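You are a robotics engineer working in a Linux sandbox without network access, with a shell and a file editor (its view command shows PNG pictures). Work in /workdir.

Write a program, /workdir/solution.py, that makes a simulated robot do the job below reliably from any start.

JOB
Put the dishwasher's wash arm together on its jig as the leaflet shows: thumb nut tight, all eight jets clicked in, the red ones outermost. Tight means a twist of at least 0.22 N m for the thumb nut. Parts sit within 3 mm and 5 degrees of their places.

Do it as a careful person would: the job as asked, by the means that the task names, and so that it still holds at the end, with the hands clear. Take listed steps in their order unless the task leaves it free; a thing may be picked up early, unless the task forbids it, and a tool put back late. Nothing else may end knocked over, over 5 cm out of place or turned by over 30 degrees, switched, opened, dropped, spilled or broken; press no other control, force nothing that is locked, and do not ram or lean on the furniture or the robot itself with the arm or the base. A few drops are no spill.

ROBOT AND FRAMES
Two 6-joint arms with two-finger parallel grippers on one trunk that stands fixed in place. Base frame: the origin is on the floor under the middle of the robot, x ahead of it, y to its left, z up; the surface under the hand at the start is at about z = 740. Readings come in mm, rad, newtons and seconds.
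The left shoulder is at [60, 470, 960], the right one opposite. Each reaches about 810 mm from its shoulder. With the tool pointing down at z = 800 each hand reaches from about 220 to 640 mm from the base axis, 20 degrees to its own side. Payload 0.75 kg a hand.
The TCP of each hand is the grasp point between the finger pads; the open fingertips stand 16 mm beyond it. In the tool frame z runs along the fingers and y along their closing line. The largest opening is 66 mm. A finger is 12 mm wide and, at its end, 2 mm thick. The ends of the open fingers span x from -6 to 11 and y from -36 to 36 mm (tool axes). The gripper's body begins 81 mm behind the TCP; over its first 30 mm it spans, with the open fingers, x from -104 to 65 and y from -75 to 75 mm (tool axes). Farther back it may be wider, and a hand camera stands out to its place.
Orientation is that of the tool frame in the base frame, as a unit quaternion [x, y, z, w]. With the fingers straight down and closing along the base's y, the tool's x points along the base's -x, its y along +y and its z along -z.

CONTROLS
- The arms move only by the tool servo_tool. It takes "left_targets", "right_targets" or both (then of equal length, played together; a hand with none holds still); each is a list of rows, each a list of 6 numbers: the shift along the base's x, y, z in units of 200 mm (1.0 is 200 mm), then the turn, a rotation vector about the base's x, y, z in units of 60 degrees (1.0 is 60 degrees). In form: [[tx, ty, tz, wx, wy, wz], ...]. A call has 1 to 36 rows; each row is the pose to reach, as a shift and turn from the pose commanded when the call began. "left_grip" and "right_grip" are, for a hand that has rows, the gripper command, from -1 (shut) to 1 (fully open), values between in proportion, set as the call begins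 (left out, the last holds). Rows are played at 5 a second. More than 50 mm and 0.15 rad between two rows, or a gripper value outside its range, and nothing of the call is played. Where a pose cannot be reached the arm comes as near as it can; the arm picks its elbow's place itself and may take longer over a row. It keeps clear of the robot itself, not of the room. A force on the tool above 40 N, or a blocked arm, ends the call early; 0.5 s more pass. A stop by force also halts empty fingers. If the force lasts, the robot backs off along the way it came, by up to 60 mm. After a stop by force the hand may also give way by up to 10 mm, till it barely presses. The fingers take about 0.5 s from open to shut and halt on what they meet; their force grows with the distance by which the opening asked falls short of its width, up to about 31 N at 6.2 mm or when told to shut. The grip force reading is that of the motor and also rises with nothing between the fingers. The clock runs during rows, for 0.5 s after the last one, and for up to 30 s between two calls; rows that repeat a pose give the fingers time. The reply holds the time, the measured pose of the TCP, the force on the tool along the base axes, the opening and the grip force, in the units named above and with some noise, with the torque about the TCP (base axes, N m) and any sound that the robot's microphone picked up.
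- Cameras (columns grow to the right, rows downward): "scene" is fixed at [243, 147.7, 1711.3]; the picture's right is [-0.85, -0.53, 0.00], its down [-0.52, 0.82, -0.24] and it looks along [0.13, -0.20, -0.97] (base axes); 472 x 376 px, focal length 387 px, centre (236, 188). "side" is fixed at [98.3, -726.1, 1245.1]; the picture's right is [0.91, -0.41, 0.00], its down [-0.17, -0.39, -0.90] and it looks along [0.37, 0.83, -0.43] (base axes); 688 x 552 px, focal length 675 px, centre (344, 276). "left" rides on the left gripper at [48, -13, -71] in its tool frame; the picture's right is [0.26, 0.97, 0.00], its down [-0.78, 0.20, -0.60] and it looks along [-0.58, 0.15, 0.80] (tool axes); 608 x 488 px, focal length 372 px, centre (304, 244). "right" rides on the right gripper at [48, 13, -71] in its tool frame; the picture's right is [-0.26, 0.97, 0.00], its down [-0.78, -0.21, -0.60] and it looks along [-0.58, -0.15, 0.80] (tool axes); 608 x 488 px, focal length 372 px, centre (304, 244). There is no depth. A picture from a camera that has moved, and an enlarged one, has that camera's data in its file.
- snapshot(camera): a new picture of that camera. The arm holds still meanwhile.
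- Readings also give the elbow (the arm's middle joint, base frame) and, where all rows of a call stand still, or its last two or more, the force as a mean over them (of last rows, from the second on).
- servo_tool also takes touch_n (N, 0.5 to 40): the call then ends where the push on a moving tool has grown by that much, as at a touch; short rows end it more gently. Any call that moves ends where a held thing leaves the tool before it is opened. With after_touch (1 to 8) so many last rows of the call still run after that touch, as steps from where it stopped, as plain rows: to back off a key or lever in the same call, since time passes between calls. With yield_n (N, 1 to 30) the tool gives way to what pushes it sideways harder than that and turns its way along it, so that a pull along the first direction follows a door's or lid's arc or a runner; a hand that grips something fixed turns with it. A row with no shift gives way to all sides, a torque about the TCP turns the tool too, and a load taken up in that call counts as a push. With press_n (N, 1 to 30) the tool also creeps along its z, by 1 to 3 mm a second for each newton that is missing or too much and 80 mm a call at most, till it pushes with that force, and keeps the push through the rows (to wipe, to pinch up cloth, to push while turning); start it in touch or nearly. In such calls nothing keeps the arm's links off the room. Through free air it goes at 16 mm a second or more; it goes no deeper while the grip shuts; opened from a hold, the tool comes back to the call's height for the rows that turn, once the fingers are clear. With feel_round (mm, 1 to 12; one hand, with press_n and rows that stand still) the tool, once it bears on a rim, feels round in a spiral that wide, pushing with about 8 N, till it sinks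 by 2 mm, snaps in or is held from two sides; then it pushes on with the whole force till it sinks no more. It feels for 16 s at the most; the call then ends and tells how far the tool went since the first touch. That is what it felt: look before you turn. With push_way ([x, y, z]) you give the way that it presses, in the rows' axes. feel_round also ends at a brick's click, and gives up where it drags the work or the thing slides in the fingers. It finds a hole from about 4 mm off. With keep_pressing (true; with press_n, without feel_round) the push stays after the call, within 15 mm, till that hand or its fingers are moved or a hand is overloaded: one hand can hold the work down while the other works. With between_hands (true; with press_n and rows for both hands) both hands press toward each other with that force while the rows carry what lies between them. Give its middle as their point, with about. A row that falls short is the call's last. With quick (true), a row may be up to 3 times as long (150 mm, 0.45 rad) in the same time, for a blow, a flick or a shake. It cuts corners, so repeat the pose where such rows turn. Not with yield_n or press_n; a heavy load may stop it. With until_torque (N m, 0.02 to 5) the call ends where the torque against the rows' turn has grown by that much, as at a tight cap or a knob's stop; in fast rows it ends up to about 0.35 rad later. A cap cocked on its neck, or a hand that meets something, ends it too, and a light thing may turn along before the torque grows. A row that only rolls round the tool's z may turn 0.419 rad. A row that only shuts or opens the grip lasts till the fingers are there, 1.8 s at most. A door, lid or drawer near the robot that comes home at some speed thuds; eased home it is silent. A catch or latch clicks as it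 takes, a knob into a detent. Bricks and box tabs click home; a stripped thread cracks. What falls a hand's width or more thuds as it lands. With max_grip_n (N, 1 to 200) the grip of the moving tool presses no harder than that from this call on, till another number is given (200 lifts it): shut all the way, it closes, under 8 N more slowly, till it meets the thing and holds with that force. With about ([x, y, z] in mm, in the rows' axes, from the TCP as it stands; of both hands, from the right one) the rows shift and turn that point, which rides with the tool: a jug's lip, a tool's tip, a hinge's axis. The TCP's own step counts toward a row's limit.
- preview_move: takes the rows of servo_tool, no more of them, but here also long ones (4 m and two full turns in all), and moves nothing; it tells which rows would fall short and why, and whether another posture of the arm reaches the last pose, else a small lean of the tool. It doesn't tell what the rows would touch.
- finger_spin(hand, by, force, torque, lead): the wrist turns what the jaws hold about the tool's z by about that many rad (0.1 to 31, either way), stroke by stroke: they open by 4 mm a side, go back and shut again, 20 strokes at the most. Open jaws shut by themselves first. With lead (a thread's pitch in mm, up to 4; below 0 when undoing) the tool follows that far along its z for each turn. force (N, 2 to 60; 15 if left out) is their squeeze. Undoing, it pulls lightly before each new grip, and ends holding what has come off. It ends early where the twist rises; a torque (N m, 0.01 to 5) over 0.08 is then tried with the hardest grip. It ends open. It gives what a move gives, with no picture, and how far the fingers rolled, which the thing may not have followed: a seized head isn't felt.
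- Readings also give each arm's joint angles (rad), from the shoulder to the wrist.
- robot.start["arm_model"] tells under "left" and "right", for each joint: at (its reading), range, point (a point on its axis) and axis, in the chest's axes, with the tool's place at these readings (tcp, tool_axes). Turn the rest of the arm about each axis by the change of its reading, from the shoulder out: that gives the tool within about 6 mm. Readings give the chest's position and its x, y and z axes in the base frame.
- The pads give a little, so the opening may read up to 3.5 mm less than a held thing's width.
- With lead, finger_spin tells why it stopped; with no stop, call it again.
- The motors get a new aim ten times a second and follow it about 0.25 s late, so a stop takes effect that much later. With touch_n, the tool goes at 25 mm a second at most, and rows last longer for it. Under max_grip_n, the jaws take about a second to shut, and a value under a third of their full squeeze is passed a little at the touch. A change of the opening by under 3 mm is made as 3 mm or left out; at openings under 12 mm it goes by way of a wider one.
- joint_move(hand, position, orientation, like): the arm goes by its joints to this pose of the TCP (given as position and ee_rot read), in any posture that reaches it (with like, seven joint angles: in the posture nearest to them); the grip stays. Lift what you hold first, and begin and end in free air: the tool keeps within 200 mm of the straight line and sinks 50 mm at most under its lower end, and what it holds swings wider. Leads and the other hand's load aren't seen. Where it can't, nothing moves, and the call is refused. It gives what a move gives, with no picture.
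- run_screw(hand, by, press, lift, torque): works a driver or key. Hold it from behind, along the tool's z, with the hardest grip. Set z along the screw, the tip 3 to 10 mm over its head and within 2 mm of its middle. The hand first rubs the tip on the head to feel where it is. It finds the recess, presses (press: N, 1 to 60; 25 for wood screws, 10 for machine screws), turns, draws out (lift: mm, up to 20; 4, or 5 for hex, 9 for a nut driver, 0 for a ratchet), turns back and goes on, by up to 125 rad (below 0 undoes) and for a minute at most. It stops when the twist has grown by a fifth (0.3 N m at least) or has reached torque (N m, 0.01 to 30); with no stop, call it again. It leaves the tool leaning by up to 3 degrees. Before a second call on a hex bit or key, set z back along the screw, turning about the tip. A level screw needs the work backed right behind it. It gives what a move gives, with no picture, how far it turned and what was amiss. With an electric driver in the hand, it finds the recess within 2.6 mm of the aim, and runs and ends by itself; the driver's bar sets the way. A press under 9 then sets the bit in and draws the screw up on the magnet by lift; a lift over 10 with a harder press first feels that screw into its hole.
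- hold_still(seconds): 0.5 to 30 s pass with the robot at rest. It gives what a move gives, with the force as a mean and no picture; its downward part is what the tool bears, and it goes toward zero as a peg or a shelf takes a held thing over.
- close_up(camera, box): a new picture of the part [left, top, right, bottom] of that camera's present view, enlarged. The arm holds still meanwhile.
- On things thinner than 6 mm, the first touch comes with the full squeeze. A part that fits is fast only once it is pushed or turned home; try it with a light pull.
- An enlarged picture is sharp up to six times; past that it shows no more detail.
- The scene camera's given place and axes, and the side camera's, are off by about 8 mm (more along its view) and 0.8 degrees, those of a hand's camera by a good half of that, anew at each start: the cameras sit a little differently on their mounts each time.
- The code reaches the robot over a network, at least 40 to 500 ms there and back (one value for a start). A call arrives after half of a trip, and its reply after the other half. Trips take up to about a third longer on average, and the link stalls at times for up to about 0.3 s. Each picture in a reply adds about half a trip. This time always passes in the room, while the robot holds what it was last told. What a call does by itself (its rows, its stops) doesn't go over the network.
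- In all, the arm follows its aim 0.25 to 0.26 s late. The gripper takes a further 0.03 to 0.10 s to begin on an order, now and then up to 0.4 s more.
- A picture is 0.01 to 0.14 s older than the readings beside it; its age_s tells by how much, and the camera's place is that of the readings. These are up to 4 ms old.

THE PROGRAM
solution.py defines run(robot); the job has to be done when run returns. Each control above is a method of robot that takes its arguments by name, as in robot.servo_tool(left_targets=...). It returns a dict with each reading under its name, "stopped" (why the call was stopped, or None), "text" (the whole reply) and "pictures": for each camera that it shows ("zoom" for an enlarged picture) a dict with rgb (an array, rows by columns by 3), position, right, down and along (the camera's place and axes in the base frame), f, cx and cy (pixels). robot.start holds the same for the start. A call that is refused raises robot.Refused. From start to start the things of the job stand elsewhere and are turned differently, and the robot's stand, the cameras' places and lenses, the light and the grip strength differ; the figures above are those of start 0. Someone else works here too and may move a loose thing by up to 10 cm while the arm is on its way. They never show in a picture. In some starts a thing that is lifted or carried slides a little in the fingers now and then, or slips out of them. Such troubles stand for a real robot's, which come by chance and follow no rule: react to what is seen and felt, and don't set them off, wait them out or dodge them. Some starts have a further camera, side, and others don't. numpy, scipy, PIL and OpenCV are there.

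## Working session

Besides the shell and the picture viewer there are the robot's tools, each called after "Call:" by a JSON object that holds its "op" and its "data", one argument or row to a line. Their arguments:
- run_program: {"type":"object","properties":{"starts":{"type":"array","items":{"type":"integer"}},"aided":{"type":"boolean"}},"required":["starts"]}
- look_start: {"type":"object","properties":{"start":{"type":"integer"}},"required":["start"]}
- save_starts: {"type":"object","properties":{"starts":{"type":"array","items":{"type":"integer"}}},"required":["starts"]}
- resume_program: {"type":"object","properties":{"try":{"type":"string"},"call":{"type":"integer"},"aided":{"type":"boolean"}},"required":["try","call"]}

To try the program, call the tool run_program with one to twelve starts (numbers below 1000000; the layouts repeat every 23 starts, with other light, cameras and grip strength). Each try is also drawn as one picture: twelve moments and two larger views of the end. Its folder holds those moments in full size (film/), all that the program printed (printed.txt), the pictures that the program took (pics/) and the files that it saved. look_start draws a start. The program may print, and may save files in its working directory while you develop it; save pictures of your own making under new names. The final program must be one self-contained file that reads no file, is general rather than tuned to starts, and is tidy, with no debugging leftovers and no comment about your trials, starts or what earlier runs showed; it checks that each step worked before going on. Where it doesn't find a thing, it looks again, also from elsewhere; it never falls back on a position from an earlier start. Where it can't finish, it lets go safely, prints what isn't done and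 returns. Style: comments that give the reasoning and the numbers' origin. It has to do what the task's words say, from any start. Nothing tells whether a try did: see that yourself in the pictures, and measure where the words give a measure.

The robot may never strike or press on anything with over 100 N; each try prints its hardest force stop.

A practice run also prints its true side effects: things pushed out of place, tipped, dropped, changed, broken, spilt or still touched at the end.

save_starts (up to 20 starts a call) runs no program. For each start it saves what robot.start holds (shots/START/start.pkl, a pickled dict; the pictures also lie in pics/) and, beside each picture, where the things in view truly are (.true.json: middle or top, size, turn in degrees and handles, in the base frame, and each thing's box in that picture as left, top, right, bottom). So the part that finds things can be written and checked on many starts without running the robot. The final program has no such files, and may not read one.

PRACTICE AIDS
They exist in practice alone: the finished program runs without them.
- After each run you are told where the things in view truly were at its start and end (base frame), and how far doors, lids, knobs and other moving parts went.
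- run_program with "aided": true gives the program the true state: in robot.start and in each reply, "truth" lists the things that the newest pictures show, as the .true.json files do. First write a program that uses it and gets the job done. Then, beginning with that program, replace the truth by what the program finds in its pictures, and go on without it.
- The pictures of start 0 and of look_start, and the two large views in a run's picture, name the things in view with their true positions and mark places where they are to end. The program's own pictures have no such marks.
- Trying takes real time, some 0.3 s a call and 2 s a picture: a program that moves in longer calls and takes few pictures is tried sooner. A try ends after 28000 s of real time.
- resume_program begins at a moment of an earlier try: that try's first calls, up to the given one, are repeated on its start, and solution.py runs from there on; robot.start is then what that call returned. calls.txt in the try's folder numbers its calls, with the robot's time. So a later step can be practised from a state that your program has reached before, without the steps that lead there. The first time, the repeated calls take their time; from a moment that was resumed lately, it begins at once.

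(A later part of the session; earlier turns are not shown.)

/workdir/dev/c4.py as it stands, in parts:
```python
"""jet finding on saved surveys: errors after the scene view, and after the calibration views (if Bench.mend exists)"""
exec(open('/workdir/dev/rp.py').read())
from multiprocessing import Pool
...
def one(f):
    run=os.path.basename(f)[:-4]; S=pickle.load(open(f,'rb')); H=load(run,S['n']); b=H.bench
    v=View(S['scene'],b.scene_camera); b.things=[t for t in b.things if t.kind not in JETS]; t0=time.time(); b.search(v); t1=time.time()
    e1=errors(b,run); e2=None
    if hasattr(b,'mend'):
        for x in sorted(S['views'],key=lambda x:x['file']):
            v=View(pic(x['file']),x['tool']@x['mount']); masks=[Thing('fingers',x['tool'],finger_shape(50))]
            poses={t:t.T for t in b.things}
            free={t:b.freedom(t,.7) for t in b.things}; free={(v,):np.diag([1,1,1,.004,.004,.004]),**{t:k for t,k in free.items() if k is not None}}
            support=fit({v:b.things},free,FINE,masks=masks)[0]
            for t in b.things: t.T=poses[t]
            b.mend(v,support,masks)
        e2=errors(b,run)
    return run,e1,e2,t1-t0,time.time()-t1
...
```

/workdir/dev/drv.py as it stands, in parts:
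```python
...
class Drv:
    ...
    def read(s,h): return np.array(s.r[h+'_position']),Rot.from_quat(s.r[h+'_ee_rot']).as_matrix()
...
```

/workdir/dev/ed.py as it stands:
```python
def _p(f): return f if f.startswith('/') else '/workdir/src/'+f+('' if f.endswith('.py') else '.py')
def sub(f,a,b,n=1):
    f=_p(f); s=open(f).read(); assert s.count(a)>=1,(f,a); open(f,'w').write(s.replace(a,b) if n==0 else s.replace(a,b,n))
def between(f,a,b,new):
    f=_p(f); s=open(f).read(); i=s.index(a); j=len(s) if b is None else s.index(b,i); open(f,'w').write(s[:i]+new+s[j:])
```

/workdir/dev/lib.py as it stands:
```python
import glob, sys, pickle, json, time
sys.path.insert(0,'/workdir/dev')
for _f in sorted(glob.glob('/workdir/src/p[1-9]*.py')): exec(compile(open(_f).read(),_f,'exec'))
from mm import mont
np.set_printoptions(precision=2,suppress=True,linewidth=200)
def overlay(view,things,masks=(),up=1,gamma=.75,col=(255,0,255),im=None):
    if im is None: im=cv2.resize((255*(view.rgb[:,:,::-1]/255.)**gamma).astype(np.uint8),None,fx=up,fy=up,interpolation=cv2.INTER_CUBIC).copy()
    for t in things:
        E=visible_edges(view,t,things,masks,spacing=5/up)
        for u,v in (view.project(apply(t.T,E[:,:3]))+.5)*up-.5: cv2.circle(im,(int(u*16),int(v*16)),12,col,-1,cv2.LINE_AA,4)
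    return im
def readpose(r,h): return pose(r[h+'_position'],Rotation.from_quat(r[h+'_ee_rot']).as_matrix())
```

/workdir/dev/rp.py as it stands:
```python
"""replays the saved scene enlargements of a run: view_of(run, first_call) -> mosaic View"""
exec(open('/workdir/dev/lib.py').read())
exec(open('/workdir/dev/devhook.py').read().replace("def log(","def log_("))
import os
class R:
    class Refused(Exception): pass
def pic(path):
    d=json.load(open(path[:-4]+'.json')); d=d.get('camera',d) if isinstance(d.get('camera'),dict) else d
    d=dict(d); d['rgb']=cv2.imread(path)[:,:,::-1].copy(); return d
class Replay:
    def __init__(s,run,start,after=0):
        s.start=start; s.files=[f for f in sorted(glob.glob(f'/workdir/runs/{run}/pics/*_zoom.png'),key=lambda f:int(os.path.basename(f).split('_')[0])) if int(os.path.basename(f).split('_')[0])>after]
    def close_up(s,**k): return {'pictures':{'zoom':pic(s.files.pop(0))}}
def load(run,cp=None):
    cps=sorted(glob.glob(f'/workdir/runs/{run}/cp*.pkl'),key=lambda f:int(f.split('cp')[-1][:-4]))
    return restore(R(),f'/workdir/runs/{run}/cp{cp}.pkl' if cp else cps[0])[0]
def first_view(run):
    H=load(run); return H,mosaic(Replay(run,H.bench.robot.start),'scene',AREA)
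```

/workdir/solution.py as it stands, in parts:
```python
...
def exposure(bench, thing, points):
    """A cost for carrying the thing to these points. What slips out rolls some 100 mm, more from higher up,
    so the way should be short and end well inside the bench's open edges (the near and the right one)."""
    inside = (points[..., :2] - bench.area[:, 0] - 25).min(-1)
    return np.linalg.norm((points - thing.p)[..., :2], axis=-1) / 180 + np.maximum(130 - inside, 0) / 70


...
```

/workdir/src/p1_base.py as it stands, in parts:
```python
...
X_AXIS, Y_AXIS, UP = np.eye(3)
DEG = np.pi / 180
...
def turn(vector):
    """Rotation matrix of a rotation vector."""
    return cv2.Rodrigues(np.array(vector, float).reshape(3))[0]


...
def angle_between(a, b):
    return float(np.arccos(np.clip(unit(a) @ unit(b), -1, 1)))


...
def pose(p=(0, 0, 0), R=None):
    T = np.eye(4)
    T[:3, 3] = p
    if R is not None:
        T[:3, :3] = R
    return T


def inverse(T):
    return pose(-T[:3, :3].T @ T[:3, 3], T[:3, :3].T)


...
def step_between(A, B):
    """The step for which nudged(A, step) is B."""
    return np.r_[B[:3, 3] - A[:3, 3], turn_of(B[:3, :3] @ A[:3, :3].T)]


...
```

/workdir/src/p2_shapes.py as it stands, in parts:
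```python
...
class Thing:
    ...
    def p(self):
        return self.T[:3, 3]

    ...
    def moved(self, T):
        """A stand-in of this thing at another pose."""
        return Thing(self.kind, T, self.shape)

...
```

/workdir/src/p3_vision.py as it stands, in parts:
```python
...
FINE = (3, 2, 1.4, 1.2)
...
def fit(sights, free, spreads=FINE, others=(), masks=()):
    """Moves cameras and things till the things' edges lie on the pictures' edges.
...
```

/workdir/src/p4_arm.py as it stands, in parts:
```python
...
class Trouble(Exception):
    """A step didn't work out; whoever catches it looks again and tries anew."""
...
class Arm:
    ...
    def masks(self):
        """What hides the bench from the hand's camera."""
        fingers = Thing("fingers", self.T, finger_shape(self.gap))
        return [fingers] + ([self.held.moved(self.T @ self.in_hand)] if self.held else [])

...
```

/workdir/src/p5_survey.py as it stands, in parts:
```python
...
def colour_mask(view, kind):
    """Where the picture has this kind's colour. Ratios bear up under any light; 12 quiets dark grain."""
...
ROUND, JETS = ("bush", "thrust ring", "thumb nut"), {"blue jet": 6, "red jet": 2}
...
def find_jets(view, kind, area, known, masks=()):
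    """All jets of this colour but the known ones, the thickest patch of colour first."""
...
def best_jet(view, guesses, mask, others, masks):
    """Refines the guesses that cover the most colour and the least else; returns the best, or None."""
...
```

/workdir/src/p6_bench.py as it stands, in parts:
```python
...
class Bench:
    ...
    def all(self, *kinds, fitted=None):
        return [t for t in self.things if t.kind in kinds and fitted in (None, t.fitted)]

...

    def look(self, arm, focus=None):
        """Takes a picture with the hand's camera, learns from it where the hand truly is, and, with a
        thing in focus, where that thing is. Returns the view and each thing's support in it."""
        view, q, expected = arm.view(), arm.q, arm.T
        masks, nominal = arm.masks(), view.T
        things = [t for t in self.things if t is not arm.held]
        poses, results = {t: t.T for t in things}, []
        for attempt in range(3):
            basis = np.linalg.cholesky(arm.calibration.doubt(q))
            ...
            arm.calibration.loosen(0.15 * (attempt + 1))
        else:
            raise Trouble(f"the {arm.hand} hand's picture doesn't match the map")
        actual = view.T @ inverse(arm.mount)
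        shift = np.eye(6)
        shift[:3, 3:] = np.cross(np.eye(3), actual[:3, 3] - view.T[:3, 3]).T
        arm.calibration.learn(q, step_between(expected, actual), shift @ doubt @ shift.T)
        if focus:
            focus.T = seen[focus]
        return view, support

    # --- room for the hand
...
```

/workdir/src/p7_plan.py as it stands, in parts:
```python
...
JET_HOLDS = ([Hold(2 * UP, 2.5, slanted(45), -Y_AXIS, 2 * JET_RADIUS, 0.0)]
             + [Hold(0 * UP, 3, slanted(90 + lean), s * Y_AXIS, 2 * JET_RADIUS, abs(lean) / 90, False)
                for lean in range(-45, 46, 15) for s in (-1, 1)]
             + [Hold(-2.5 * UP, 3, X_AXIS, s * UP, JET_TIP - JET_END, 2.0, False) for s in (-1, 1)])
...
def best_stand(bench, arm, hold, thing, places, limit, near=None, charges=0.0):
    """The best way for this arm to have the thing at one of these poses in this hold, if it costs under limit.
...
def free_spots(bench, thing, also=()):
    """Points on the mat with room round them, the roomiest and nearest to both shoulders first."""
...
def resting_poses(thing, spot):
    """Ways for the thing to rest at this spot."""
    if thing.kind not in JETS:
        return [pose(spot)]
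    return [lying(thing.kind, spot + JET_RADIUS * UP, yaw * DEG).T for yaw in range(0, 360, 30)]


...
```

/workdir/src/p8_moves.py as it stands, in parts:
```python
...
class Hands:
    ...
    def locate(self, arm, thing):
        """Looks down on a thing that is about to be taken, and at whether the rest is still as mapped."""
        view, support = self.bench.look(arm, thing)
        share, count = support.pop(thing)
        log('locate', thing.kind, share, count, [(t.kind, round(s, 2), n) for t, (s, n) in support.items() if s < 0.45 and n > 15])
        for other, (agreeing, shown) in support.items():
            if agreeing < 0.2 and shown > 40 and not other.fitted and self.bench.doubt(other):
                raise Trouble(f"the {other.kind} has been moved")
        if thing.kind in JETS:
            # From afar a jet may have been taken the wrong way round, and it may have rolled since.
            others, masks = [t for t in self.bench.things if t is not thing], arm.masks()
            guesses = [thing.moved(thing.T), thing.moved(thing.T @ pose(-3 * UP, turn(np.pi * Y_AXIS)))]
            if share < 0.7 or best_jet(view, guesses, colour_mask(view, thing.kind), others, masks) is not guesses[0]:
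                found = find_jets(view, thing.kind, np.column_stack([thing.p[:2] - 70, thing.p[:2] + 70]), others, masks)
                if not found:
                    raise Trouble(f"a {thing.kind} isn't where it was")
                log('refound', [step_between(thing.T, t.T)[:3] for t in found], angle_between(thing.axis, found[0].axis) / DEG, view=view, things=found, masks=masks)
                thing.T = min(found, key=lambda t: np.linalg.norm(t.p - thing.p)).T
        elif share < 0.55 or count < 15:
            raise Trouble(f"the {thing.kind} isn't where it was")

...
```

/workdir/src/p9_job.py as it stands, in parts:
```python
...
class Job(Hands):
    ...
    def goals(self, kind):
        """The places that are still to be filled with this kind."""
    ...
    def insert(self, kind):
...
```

```bash
cd /workdir && python - <<'E'
import sys; sys.path.insert(0,'/workdir/dev')
from ed import *
sub('p6_bench','''    def look(self, arm, focus=None):''','''    def refind(self, view, jet, reach, masks):
        """The jet that the view shows within reach of where this one is mapped, and its support; else None and 0."""
        others = [t for t in self.things if t is not jet]
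        found = find_jets(view, jet.kind, np.column_stack([jet.p[:2] - reach, jet.p[:2] + reach]), others, masks)
        if not found:
            return None, 0.0
        nearest = min(found, key=lambda t: np.linalg.norm(t.p - jet.p))
        return nearest, fit({view: [nearest]}, {}, FINE[-1:], others, masks)[0][nearest][0]

    def mend(self, view, support, masks):
        """Corrects the loose jets that a hand's picture shows clearly otherwise. From afar, or half hidden,
        a jet may be taken for one that stands, or that lies the other way round."""
        for jet in self.all(*JETS, fitted=False):
            share, count = support.get(jet, (1, 0))
            if share < 0.65 and count > 20:
                seen, better = self.refind(view, jet, 20, masks)
                if better > max(share + 0.15, 0.7):
                    log('mended', jet.kind, jet.p, share, better, step_between(jet.T, seen.T)[:3], angle_between(jet.axis, seen.axis) / DEG)
                    jet.T, support[jet] = seen.T, (better, count)

    def look(self, arm, focus=None):''')
sub('p6_bench','''            focus.T = seen[focus]
''','''            focus.T = seen[focus]
        self.mend(view, support, masks)
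''')
between('p8_moves',"            others, masks = [t for t in self.bench.things if t is not thing], arm.masks()","        elif share < 0.55",'''            others, masks = [t for t in self.bench.things if t is not thing], arm.masks()
            guesses = [thing.moved(thing.T), thing.moved(thing.T @ pose(-3 * UP, turn(np.pi * Y_AXIS)))]
            if share < 0.7 or best_jet(view, guesses, colour_mask(view, thing.kind), others, masks) is not guesses[0]:
                seen = self.bench.refind(view, thing, 70, masks)[0]
                if not seen:
                    raise Trouble(f"a {thing.kind} isn't where it was")
                log('refound', step_between(thing.T, seen.T)[:3], angle_between(thing.axis, seen.axis) / DEG, view=view, things=[seen], masks=masks)
                thing.T = seen.T
''')
E
sed -i 's/standing=t\[.foot_top_z.\]\[1\]-t\[.foot_top_z.\]\[0\]>25/standing=abs(t["tilt"]-90)>45/' dev/c4.py
cat > dev/c5.py <<'E'
exec(open('/workdir/dev/c4.py').read().split("if __name__")[0])
def log(*a,**k):
    if a[0]=='mended': print('   ',CUR,*[np.round(x,2) if not isinstance(x,str) else x for x in a[1:]],flush=True)
def two(f):
    global CUR; CUR=os.path.basename(f)[:-4]; return one(f)
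R_=list(Pool(2).imap(two,sorted(glob.glob('/workdir/dev/set/*.pkl'))))
for r in R_:
    if r[1] or r[2]: print(r[0],r[1],'->',r[2])
print('bad',sum(len(r[1]) for r in R_),sum(len(r[2] or []) for r in R_),'time',np.mean([r[3:] for r in R_],0))
E
OMP_NUM_THREADS=1 python dev/c5.py | cut -c1-130
```

```text
    031_start28 blue jet [356.68 135.36 749.51] 0.58 0.87 [0.44 0.4  0.04] 1.58
    031_start29 blue jet [472.25 240.45 749.47] 0.63 0.86 [ 1.21 -0.4  -0.02] 177.87
    031_start30 blue jet [554.56 108.85 749.42] 0.41 0.79 [-2.37 -1.29  5.82] 2.33
    031_start29 blue jet [691.28 206.15 749.48] 0.59 0.85 [-2.11 -0.79 -0.22] 11.27
    034_start29 blue jet [691.95 201.59 749.48] 0.65 0.82 [-1.37 -0.56 -0.15] 11.4
    034_start30 blue jet [547.22 115.06 749.42] 0.46 0.79 [-2.73 -1.5   5.84] 1.97
    034_start47 blue jet [611.08  34.48 749.48] 0.64 0.81 [-0.68  0.92 -0.01] 1.67
    034_start47 blue jet [366.69  57.21 749.49] 0.43 0.74 [1.04 0.99 0.1 ] 0.32
    034_start51 blue jet [329.49  77.97 749.51] 0.57 0.75 [0.81 0.85 0.08] 4.75
    034_start53 blue jet [544.28 116.04 749.43] 0.46 0.83 [-2.39 -2.25  5.97] 0.76
031_start29 [] -> ['b(482,217) e5 z-0.0']
031_start30 ['b(552,110) e6 z0.0'] -> []
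034_start30 ['b(552,110) e6 z0.0'] -> []
034_start53 ['b(552,110) e6 z0.0'] -> []
bad 3 1 time [0.44 0.38]
```

```bash
cd /workdir && python - <<'E'
import sys; sys.path.insert(0,'/workdir/dev')
from ed import *
sub('p6_bench',"if share < 0.65 and count > 20:","if share < 0.55 and count > 20:")
sub('p6_bench',"if better > max(share + 0.15, 0.7):","if better > max(share + 0.2, 0.7):")
E
sed 's/b.things=\[t for t in b.things if t.kind not in JETS\]; t0=time.time(); b.search(v); t1/t0=time.time(); t1/' dev/c4.py > dev/c4b.py; sed 's/c4.py/c4b.py/' dev/c5.py > dev/c5b.py; OMP_NUM_THREADS=1 python dev/c5b.py | cut -c1-130
```

```text
    031_start25 blue jet [476.12  72.81 753.5 ] 0.35 0.82 [0.23 0.15 1.82] 94.77
    031_start28 blue jet [356.69 135.36 749.49] 0.55 0.85 [0.43 0.42 0.06] 1.62
    034_start25 blue jet [480.26  70.04 763.49] 0.32 0.79 [-0.66 -2.4  -8.23] 91.81
    034_start29 blue jet [691.93 201.65 749.46] 0.51 0.81 [-2.46 -1.23 -0.24] 11.78
    034_start46 blue jet [ 456.2  -121.08  753.54] 0.45 0.83 [ 2.67 -0.94  1.87] 88.55
    034_start47 blue jet [366.69  57.23 749.5 ] 0.43 0.73 [1.01 0.96 0.11] 0.18
    034_start52 red jet [538.66 140.92 758.49] 0.32 0.78 [-0.51 -2.74 -3.08] 79.73
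    034_start51 blue jet [329.5   77.97 749.51] 0.54 0.75 [0.79 0.83 0.07] 4.69
031_start25 ['b(474,68) e4 z1.0'] -> []
031_start30 ['b(552,110) e68 z0.0'] -> ['b(552,110) e68 z0.0']
034_start25 ['b(474,68) e6 z1.0'] -> []
034_start46 ['b(460,-135) e6 z1.0'] -> []
034_start52 ['r(540,130) e4 z-1.0'] -> []
bad 5 1 time [0.   0.34]
```

```bash
cd /workdir && cat > dev/c6.py <<'E'
exec(open('/workdir/dev/rp.py').read())
H=load('034_start54',57); b=H.bench; jet=min(b.all(*JETS),key=lambda t:np.linalg.norm(t.p[:2]-(313,272))); goals=H.goals(jet.kind); now=jet.moved(jet.T)
sp=free_spots(b,jet); print(np.array(sp)[:,:2].round().tolist(), [round(float(exposure(b,jet,s)),1) for s in sp])
for h in JET_HOLDS:
    r=[]
    for a in H.arms:
        s=best_stand(b,a,h,jet,[jet.T],30); p=best_stand(b,a,h,jet,[T for x in sp for T in resting_poses(jet,x)],30)
        r.append('%s %.1f>%.1f'%(a.hand[0],s.cost,p.cost))
    print((inverse(h.in_hand)[:3,2]).round(1),inverse(h.in_hand)[:3,1].round(),r)
print([(t.kind,(t.p-jet.p).round()) for t in b.things if np.linalg.norm(t.p-jet.p)<190])
E
OMP_NUM_THREADS=1 python dev/c6.py; grep -n -A14 "detour blue jet \[324" runs/031_start31/log.txt | grep -v ' r \[' | cut -c1-140 | head; grep "detour" runs/031_start31/log.txt | cut -c1-140
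```

```text
[[531.0, 163.0], [591.0, 203.0], [434.0, -118.0], [491.0, 222.0], [394.0, -79.0], [631.0, 224.0], [494.0, -158.0], [571.0, 163.0], [353.0, 1.0], [354.0, -99.0], [453.0, 2.0], [394.0, -119.0]] [1.4, 1.6, 2.3, 1.0, 2.5, 1.8, 2.8, 1.6, 2.6, 3.1, 1.7, 2.7]
[ 0.7  0.  -0.7] [ 0. -1. -0.] ['l inf>1.1', 'r inf>0.9']
[ 0.7  0.  -0.7] [ 0. -1. -0.] ['l inf>1.1', 'r inf>0.9']
[ 0.7  0.  -0.7] [0. 1. 0.] ['l inf>inf', 'r inf>inf']
[ 0.9  0.  -0.5] [ 0. -1. -0.] ['l inf>0.8', 'r inf>0.8']
[ 0.9  0.  -0.5] [0. 1. 0.] ['l inf>0.8', 'r inf>0.8']
[ 1.   0.  -0.3] [ 0. -1. -0.] ['l inf>0.7', 'r inf>0.7']
[ 1.   0.  -0.3] [0. 1. 0.] ['l inf>0.7', 'r inf>0.7']
[ 1.  0. -0.] [ 0. -1. -0.] ['l inf>0.8', 'r inf>0.7']
[ 1.  0. -0.] [0. 1. 0.] ['l inf>0.8', 'r inf>0.7']
[1.  0.  0.3] [ 0. -1.  0.] ['l inf>0.7', 'r inf>0.7']
[1.  0.  0.3] [-0.  1.  0.] ['l inf>0.7', 'r inf>0.7']
[0.9 0.  0.5] [ 0. -1.  0.] ['l inf>0.8', 'r inf>0.8']
[0.9 0.  0.5] [-0.  1.  0.] ['l inf>0.8', 'r inf>0.8']
[0.7 0.  0.7] [ 0. -1.  0.] ['l 1.1>inf', 'r inf>inf']
[0.7 0.  0.7] [-0.  1.  0.] ['l inf>1.1', 'r inf>0.9']
[1. 0. 0.] [ 0.  0. -1.] ['l inf>0.7', 'r inf>0.7']
[1. 0. 0.] [0. 0. 1.] ['l inf>0.7', 'r inf>0.7']
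[('tray', array([124.,  92., -11.])), ('drainer', array([  84., -150.,  -11.])), ('blue jet', array([152., -77.,  -3.])), ('blue jet', array([0., 0., 0.]))]
704:1535  detour blue jet [324. 264. 752.] l[11.3: 5.4 l44 g14 > 5.4 l45 g14]
705-1547 #099 look left unsure 0.011 score 0.89 [ 0.38 -0.66  0.1   0.06  0.1   0.11]
706-1547  locate blue jet 0.92 54 []
707-1551 #100 look left unsure 0.010 score 0.88 [-0.04  0.12  0.46  0.02 -0.    0.03]
708-1551  close 0.93 99
709-1551  TROUBLE click in a blue jet the blue jet can't be taken as it lies 
710-1563  detour blue jet [325. 264. 752.] l[10.7: 0.8 l38 g21 > 7.8 l52 g21]
711-1574 #101 look left unsure 0.010 score 0.88 [ 1.03  0.26  0.02  0.2  -0.11  0.07]
712-1574  locate blue jet 0.92 61 []
713-1576 #102 look left unsure 0.009 score 0.84 [-0.01  0.04  0.27  0.01  0.   -0.  ]
 896  detour blue jet [ 442. -196.  749.] r[3.4: 0.7 l1 g14 > 2.8 l0 g14]
1001  detour blue jet [351. -47. 749.] r[3.6: 0.8 l0 g14 > 2.7 l0 g14]
1129  detour blue jet [418. -22. 749.] r[3.9: 0.9 l15 g14 > 2.8 l15 g14]
1292  detour blue jet [462. -55. 749.] r[4.8: 1.5 l15 g9 > 3.3 l0 g14]
1402  detour blue jet [475. 186. 749.] l[4.8: 1.2 l15 g9 > 3.5 l15 g14]
1535  detour blue jet [324. 264. 752.] l[11.3: 5.4 l44 g14 > 5.4 l45 g14]
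1563  detour blue jet [325. 264. 752.] l[10.7: 0.8 l38 g21 > 7.8 l52 g21]
1731  detour red jet [551. 226. 749.] l[4.2: 0.9 l1 g14 > 3.2 l0 g14]
```

```bash
cd /workdir && f(){ dev/L $1 $2 $3 | grep -v ' r \[' | sed 's/ M \[.*\] lead/ lead/; s/ lead.*//; s/^ *[0-9]* //' | cut -c1-110; }; f 034_start29 96 186; echo ===30; f 034_start30 366 388
```

```text
#022 held wash arm [0.91] [0.58 0. 1.12 0.05 1.32 0.]
CHECKPOINT wash arm over call 157 clock 259.20
#023 look left unsure 0.005 score 0.89 [-0.01 0.29 -0.08 0.03 -0.05 -0.02]
#024 held wash arm [0.89] [-0. -0.03 -0.03 -0.02 0.03 -0.01]
line up [-1.63 1.25 -15.92 -0.11 0.74 0.4]
#025 look left unsure 0.005 score 0.91 [0.17 0.05 0.3 -0.04 -0.06 0.08]
#026 held wash arm [0.89] [-0.08 -0.03 -0.15 -0.01 -0.22 -0.02]
line up [0.94 1.13 -15.38 0.45 0.16 0.13]
lower 0 off [0.82 1. 44.08] tilt 0.3 F [-2. 0.4 -2.]
lower 0 off [0.83 1.42 41.8] tilt 0.3 F [0.8 -0.6 0.]
lower 0 off [0.5 0.82 37.1] tilt 0.2 F [-0.1 -0.6 -1.2]
lower 0 off [0.14 0.32 33.91] tilt 0.3 F [1.1 -0.6 -1.4]
lower 0 off [-1.87 0.83 26.95] tilt 0.4 F [-1.2 0.2 -3.]
lower 0 off [-1.65 1.08 26.45] tilt 0.4 F [-2.4 2.8 -0.2]
lower 0 off [-0.97 0.84 25.58] tilt 0.3 F [-3. 3.2 -1.]
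lower 0 off [-0.25 0.74 25.01] tilt 0.2 F [-5.4 5.2 1.1]
lower 0 off [0.3 0.17 24.7] tilt 0.1 F [-3.3 3. 0.8]
lower 0 off [1.09 -0.4 24.32] tilt 0.2 F [-2.5 2.2 2.7]
lower 0 off [1.4 -0.57 24.13] tilt 0.3 F [-0.7 3.1 4.5]
lower 0 off [2.06 -0.87 23.76] tilt 0.5 F [-1.1 1.5 5.6]
press off [1.13 -0.51 21.5] tilt 0.4 F [0.3 -0.4 6.5]
press off [0.28 0.17 19.48] tilt 0.2 F [4. -3.3 9.9]
press off [-0.15 0.31 19.12] tilt 0.1 F [2.4 -1.9 13.9]
press off [-0.72 0.5 18.51] tilt 0.2 F [3. -3.4 16.7]
eased off [-1.01 0.7 18.6] tilt 0.1 F [-2.5 3.8 6.4]
#027 in place wash arm 0.89 [0.08 0.44 19.46] 2.00
CHECKPOINT stuck call 180 clock 284.40
#028 look left unsure 0.007 score 0.80 [-0.05 -0.02 0.39 0.13 -0.17 -0.01]
#029 in place wash arm 0.78 [0.04 -0.84 20.28] 1.95
reach 9 [0.36 0.23 0.81 -0.13 -0.32 0.04]
press off [0.4 -0.74 19.56] tilt 0.1 F [2.1 -0.7 4.6]
press off [0.57 -0.78 19.1] tilt 0.4 F [3. -2.4 13.7]
press off [0.32 1.46 17.56] tilt 0.3 F [-1.1 -0.2 14.3]
press off [0.42 1.95 17.29] tilt 0.3 F [3. -2.4 15.]
press off [0.35 2.97 16.7] tilt 0.4 F [-1.5 1.4 18.2]
press off [0.28 3.06 16.59] tilt 0.4 F [-1.3 0. 21.6]
press off [0.33 2.88 16.42] tilt 0.4 F [4.6 -2.1 29.2]
press off [0.45 2.85 16.21] tilt 0.4 F [1.4 -0.4 32.]
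press off [0.44 2.79 15.82] tilt 0.4 F [1. 1.3 31.8]
press off [0.47 2.24 15.37] tilt 0.2 F [3.5 -1.3 31.7]
press off [0.44 2.24 14.97] tilt 0.1 F [1. 1.1 34.1]
eased off [1.22 1.08 11.71] tilt 0.3 F [-6.1 5.2 16.7]
#030 in place wash arm 0.61 [-0.07 0.46 19.56] 0.87
TROUBLE put the wash arm on the wash arm doesn't go home 
CHECKPOINT stuck call 212 clock 330.90
#031 look left unsure 0.007 score 0.61 [0.06 0.19 0.05 0.04 -0.08 0.05]
#032 in place wash arm 0.69 [0.28 2.29 13.] 2.09
reach 17 [0.12 0.31 -0.15 0.27 0.27 -0.11]
press off [-0.28 -0.25 13.55] tilt 0.4 F [-0.6 0.5 0.6]
press off [1.22 -1.66 11.59] tilt 0.9 F [1.2 0. 12.9]
press off [1.18 -1.48 11.39] tilt 1.1 F [2.6 -2.1 14.5]
press off [0.61 -0.35 10.95] tilt 0.8 F [-0.5 -0.1 12.7]
press off [0.03 0.29 10.5] tilt 0.5 F [2. -1.9 16.8]
press off [-0.22 0.58 10.3] tilt 0.3 F [-0.2 -0.4 20.8]
press off [-0.1 0.61 10.15] tilt 0.3 F [-0.4 0.7 24.2]
press off [0.2 0.52 9.43] tilt 0.2 F [7.4 -6.9 29.5]
press off [-0.12 0.41 8.74] tilt 0.3 F [6.4 -4.8 28.3]
TEXT servo_tool stopped in row 1 (left hand): the force on the tool passed its limit at 40 N (the readings are
#033 in place wash arm 0.83 [-0.37 0.54 2.27] 1.36
CHECKPOINT DONE put the wash arm on call 249 clock 377.70
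CHECKPOINT DONE make room call 249 clock 377.70
plan thrust ring [471. -129. 741.] r[3.9: 0.9 l40 g14 > 1.7 l40 g14]
#034 look right unsure 0.014 score 0.74 [-1.65 0.95 1.22 -0.03 0.29 0.02]
locate thrust ring 0.86 107 [('wash arm', np.float64(0.0), 23)]
#035 look right unsure 0.008 score 0.81 [-0.26 -0.25 -0.03 -0.04 0.01 -0.03]
===30
turned 2.33 [0. 0. 0.37] [0.13 -3.89 0.12] F [-7. 3.7 -3.3]
ramp 0.09 F [-6.3 3.6 -5.6]
ramp 0.15 F [-7.5 2.7 -5.4]
ramp 0.25 F [-3.5 1.6 -5.3]
ramp 0.28 F [-4. 1.2 -4.4]
ramp 0.24 F [-5. 1.8 -4.8]
ramp 0.34 F [-5.5 0.5 -5.9]
ramp 0.28 F [-5.9 2. -5.5]
ramp 0.32 F [-5.4 3.5 -4.2]
ramp 0.31 F [-3.7 -0.4 -4.9]
ramp 0.34 F [-3.7 0. -4.3]
ramp 0.35 F [-3.9 0.9 -4.6]
#061 in place thumb nut 0.83 [-0.55 -0.3 -0.33] 0.97
CHECKPOINT DONE tighten the thumb nut call 500 clock 885.40
plan blue jet [409. -6. 749.] l[2.2: 1.0 l42 g14 > 1.2 l45 g14]
TEXT servo_tool stopped in row 1 (left hand): the force on the tool passed its limit at 46 N (the readings are
#062 look left unsure 0.007 score 0.77 [0.31 -0.38 0.32 -0.04 -0.01 0.]
locate blue jet 0.81 101 []
#063 look left unsure 0.010 score 0.71 [-0. -0.12 0.13 0.09 0.02 -0.01]
close 0.73 135
```

```bash
cd /workdir && f(){ dev/L $1 $2 $3 | grep -v ' r \[' | sed 's/ M \[.*\] lead/ lead/; s/ lead.*//; s/^ *[0-9]* //' | cut -c1-130; }; echo ===49; f 034_start49 96 120; echo ===50; f 034_start50 118 130; echo ===51; f 034_start51 80 90; echo ===30;  f 034_start30 36 47
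```

```text
===49
reach 9 [-0.77 -0.18 -0.3 -0.29 0.01 0.12]
gripped 31.20 27.10
way out [-13.86 8. 0.] 4.78 3.90 0.83
#024 held wash arm [0.77] [-0.94 -0.34 0.84 0.22 -0.96 0.01]
CHECKPOINT wash arm over call 163 clock 244.20
#025 look left unsure 0.007 score 0.71 [-0.28 0.02 -0.13 -0.08 -0.08 0.05]
#026 held wash arm [0.84] [0.1 0.08 0.19 -0.16 0.4 -0.14]
line up [-1.8 3.09 -16.48 -0.09 -0.17 -0.43]
#027 look left unsure 0.005 score 0.68 [-0.19 -0.24 0.36 -0.01 0.03 -0.01]
#028 held wash arm [0.65, 0.28, 0.67, 0.17, 0.18] [-2.47 1.21 1.33 -1.19 -4.84 1.72]
line up [0.97 -1.24 -17.99 1.2 5.81 0.86]
#029 look left unsure 0.005 score 0.71 [-0.07 0.08 0.05 0.03 0.06 -0.04]
#030 held wash arm [0.76] [1.58 -1.88 -2.24 2.77 2.17 -0.15]
line up [0.79 -1.55 -18.47 1.08 -2.84 1.06]
#031 look left unsure 0.005 score 0.72 [0. 0.06 -0.14 -0.02 0.05 0.04]
#032 held wash arm [0.68, 0.2, 0.67, 0.16, 0.15] [0.57 -1. -1.12 1.9 0.41 0.3]
line up [1.54 -0.22 -12.48 1.3 -1.33 1.6]
#033 look left unsure 0.005 score 0.71 [0.03 -0.21 0.2 -0.04 0.04 -0.01]
#034 held wash arm [0.7, 0.22, 0.69, 0.16, 0.15] [0.51 0.72 1.04 -1.6 1.98 -1.1]
line up [-1.07 0.97 -11.08 -1.91 -1.36 -1.84]
TROUBLE put the wash arm on the wash arm doesn't line up with its place 
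#035 look left unsure 0.009 score 0.00 [0. 0. 0. -0. 0. -0.]
#036 held wash arm [0.77] [-0.07 0.47 0.41 -1.14 0.1 -0.36]
===50
press off [0.23 0.19 -0.27] tilt 0.5 F [0.1 -0.5 9.2]
eased off [0.18 0.28 -0.4] tilt 0.2 F [-1.7 3.4 2.3]
#029 in place bush 0.82 [0.06 0.42 -1.27] 0.36
CHECKPOINT DONE put the bush on call 189 clock 356.20
plan wash arm [519. 48. 741.] l[2.9: 1.2 l25 g14 > 1.2 l25 g14]
#030 look left unsure 0.007 score 0.81 [-1.14 -0.4 -0.26 0.03 -0.08 -0.06]
locate wash arm 0.81 346 []
#031 look left unsure 0.005 score 0.37 [-0.27 0.07 0.08 -0.05 -0.11 -0.1]
#032 look left unsure 0.036 score 0.37 [-0.27 0.07 0.08 -0.05 -0.11 -0.1]
#033 look left unsure 0.080 score 0.38 [-8.99 -2.27 1.16 -0.55 7.77 -0.24]
TROUBLE put the wash arm on the left hand's picture doesn't match the map 
#034 in place wash arm 0.55 None None
CHECKPOINT stock call 207 clock 381.20
===51
reach 7 [0.47 -0.24 -0.46 -0.08 0.07 0.12]
CHECKPOINT DONE make room call 151 clock 275.80
plan bush [532. -39. 741.] l[4.0: 1.8 l40 g14 > 0.9 l40 g14]
#024 look left unsure 0.007 score 0.46 [0.08 0.51 -0.12 0.03 -0.02 -0.04]
#025 look left unsure 0.036 score 0.46 [0.08 0.51 -0.12 0.03 -0.02 -0.04]
#026 look left unsure 0.080 score 0.46 [0.08 0.51 -0.12 0.03 -0.02 -0.04]
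TROUBLE put the bush on the left hand's picture doesn't match the map 
CHECKPOINT stock call 166 clock 303.10
plan bush [458. -27. 741.] l[2.5: 1.3 l25 g14 > 0.7 l25 g14]
===30
detour red jet [505. 229. 749.] l[4.9: 1.5 l15 g9 > 3.4 l0 g14]
#015 look left unsure 0.014 score 0.84 [-1.1 -0.75 -0.65 -0. 0.1 0.02]
locate red jet 0.84 83 []
#016 look left unsure 0.006 score 0.64 [-0.3 -0.34 -0.06 0.03 -0.02 0.01]
close 0.00 119
TROUBLE make room the red jet isn't where it was 
detour red jet [505. 227. 749.] l[4.9: 1.3 l15 g5 > 3.5 l15 g14]
#017 look left unsure 0.006 score 0.64 [0.65 0.32 0.1 0.01 -0.01 -0.02]
locate red jet 0.00 97 []
TROUBLE make room a red jet isn't where it was 
#018 look left unsure 0.005 score 0.85 [0.21 0.17 0.04 -0.01 -0.02 0.04]
searched []
```

```bash
cd /workdir; wc -l src/*.py
```

```text
    85 src/p1_base.py
   210 src/p2_shapes.py
   202 src/p3_vision.py
   383 src/p4_arm.py
   231 src/p5_survey.py
   191 src/p6_bench.py
   239 src/p7_plan.py
   224 src/p8_moves.py
   374 src/p9_job.py
  2139 total
```

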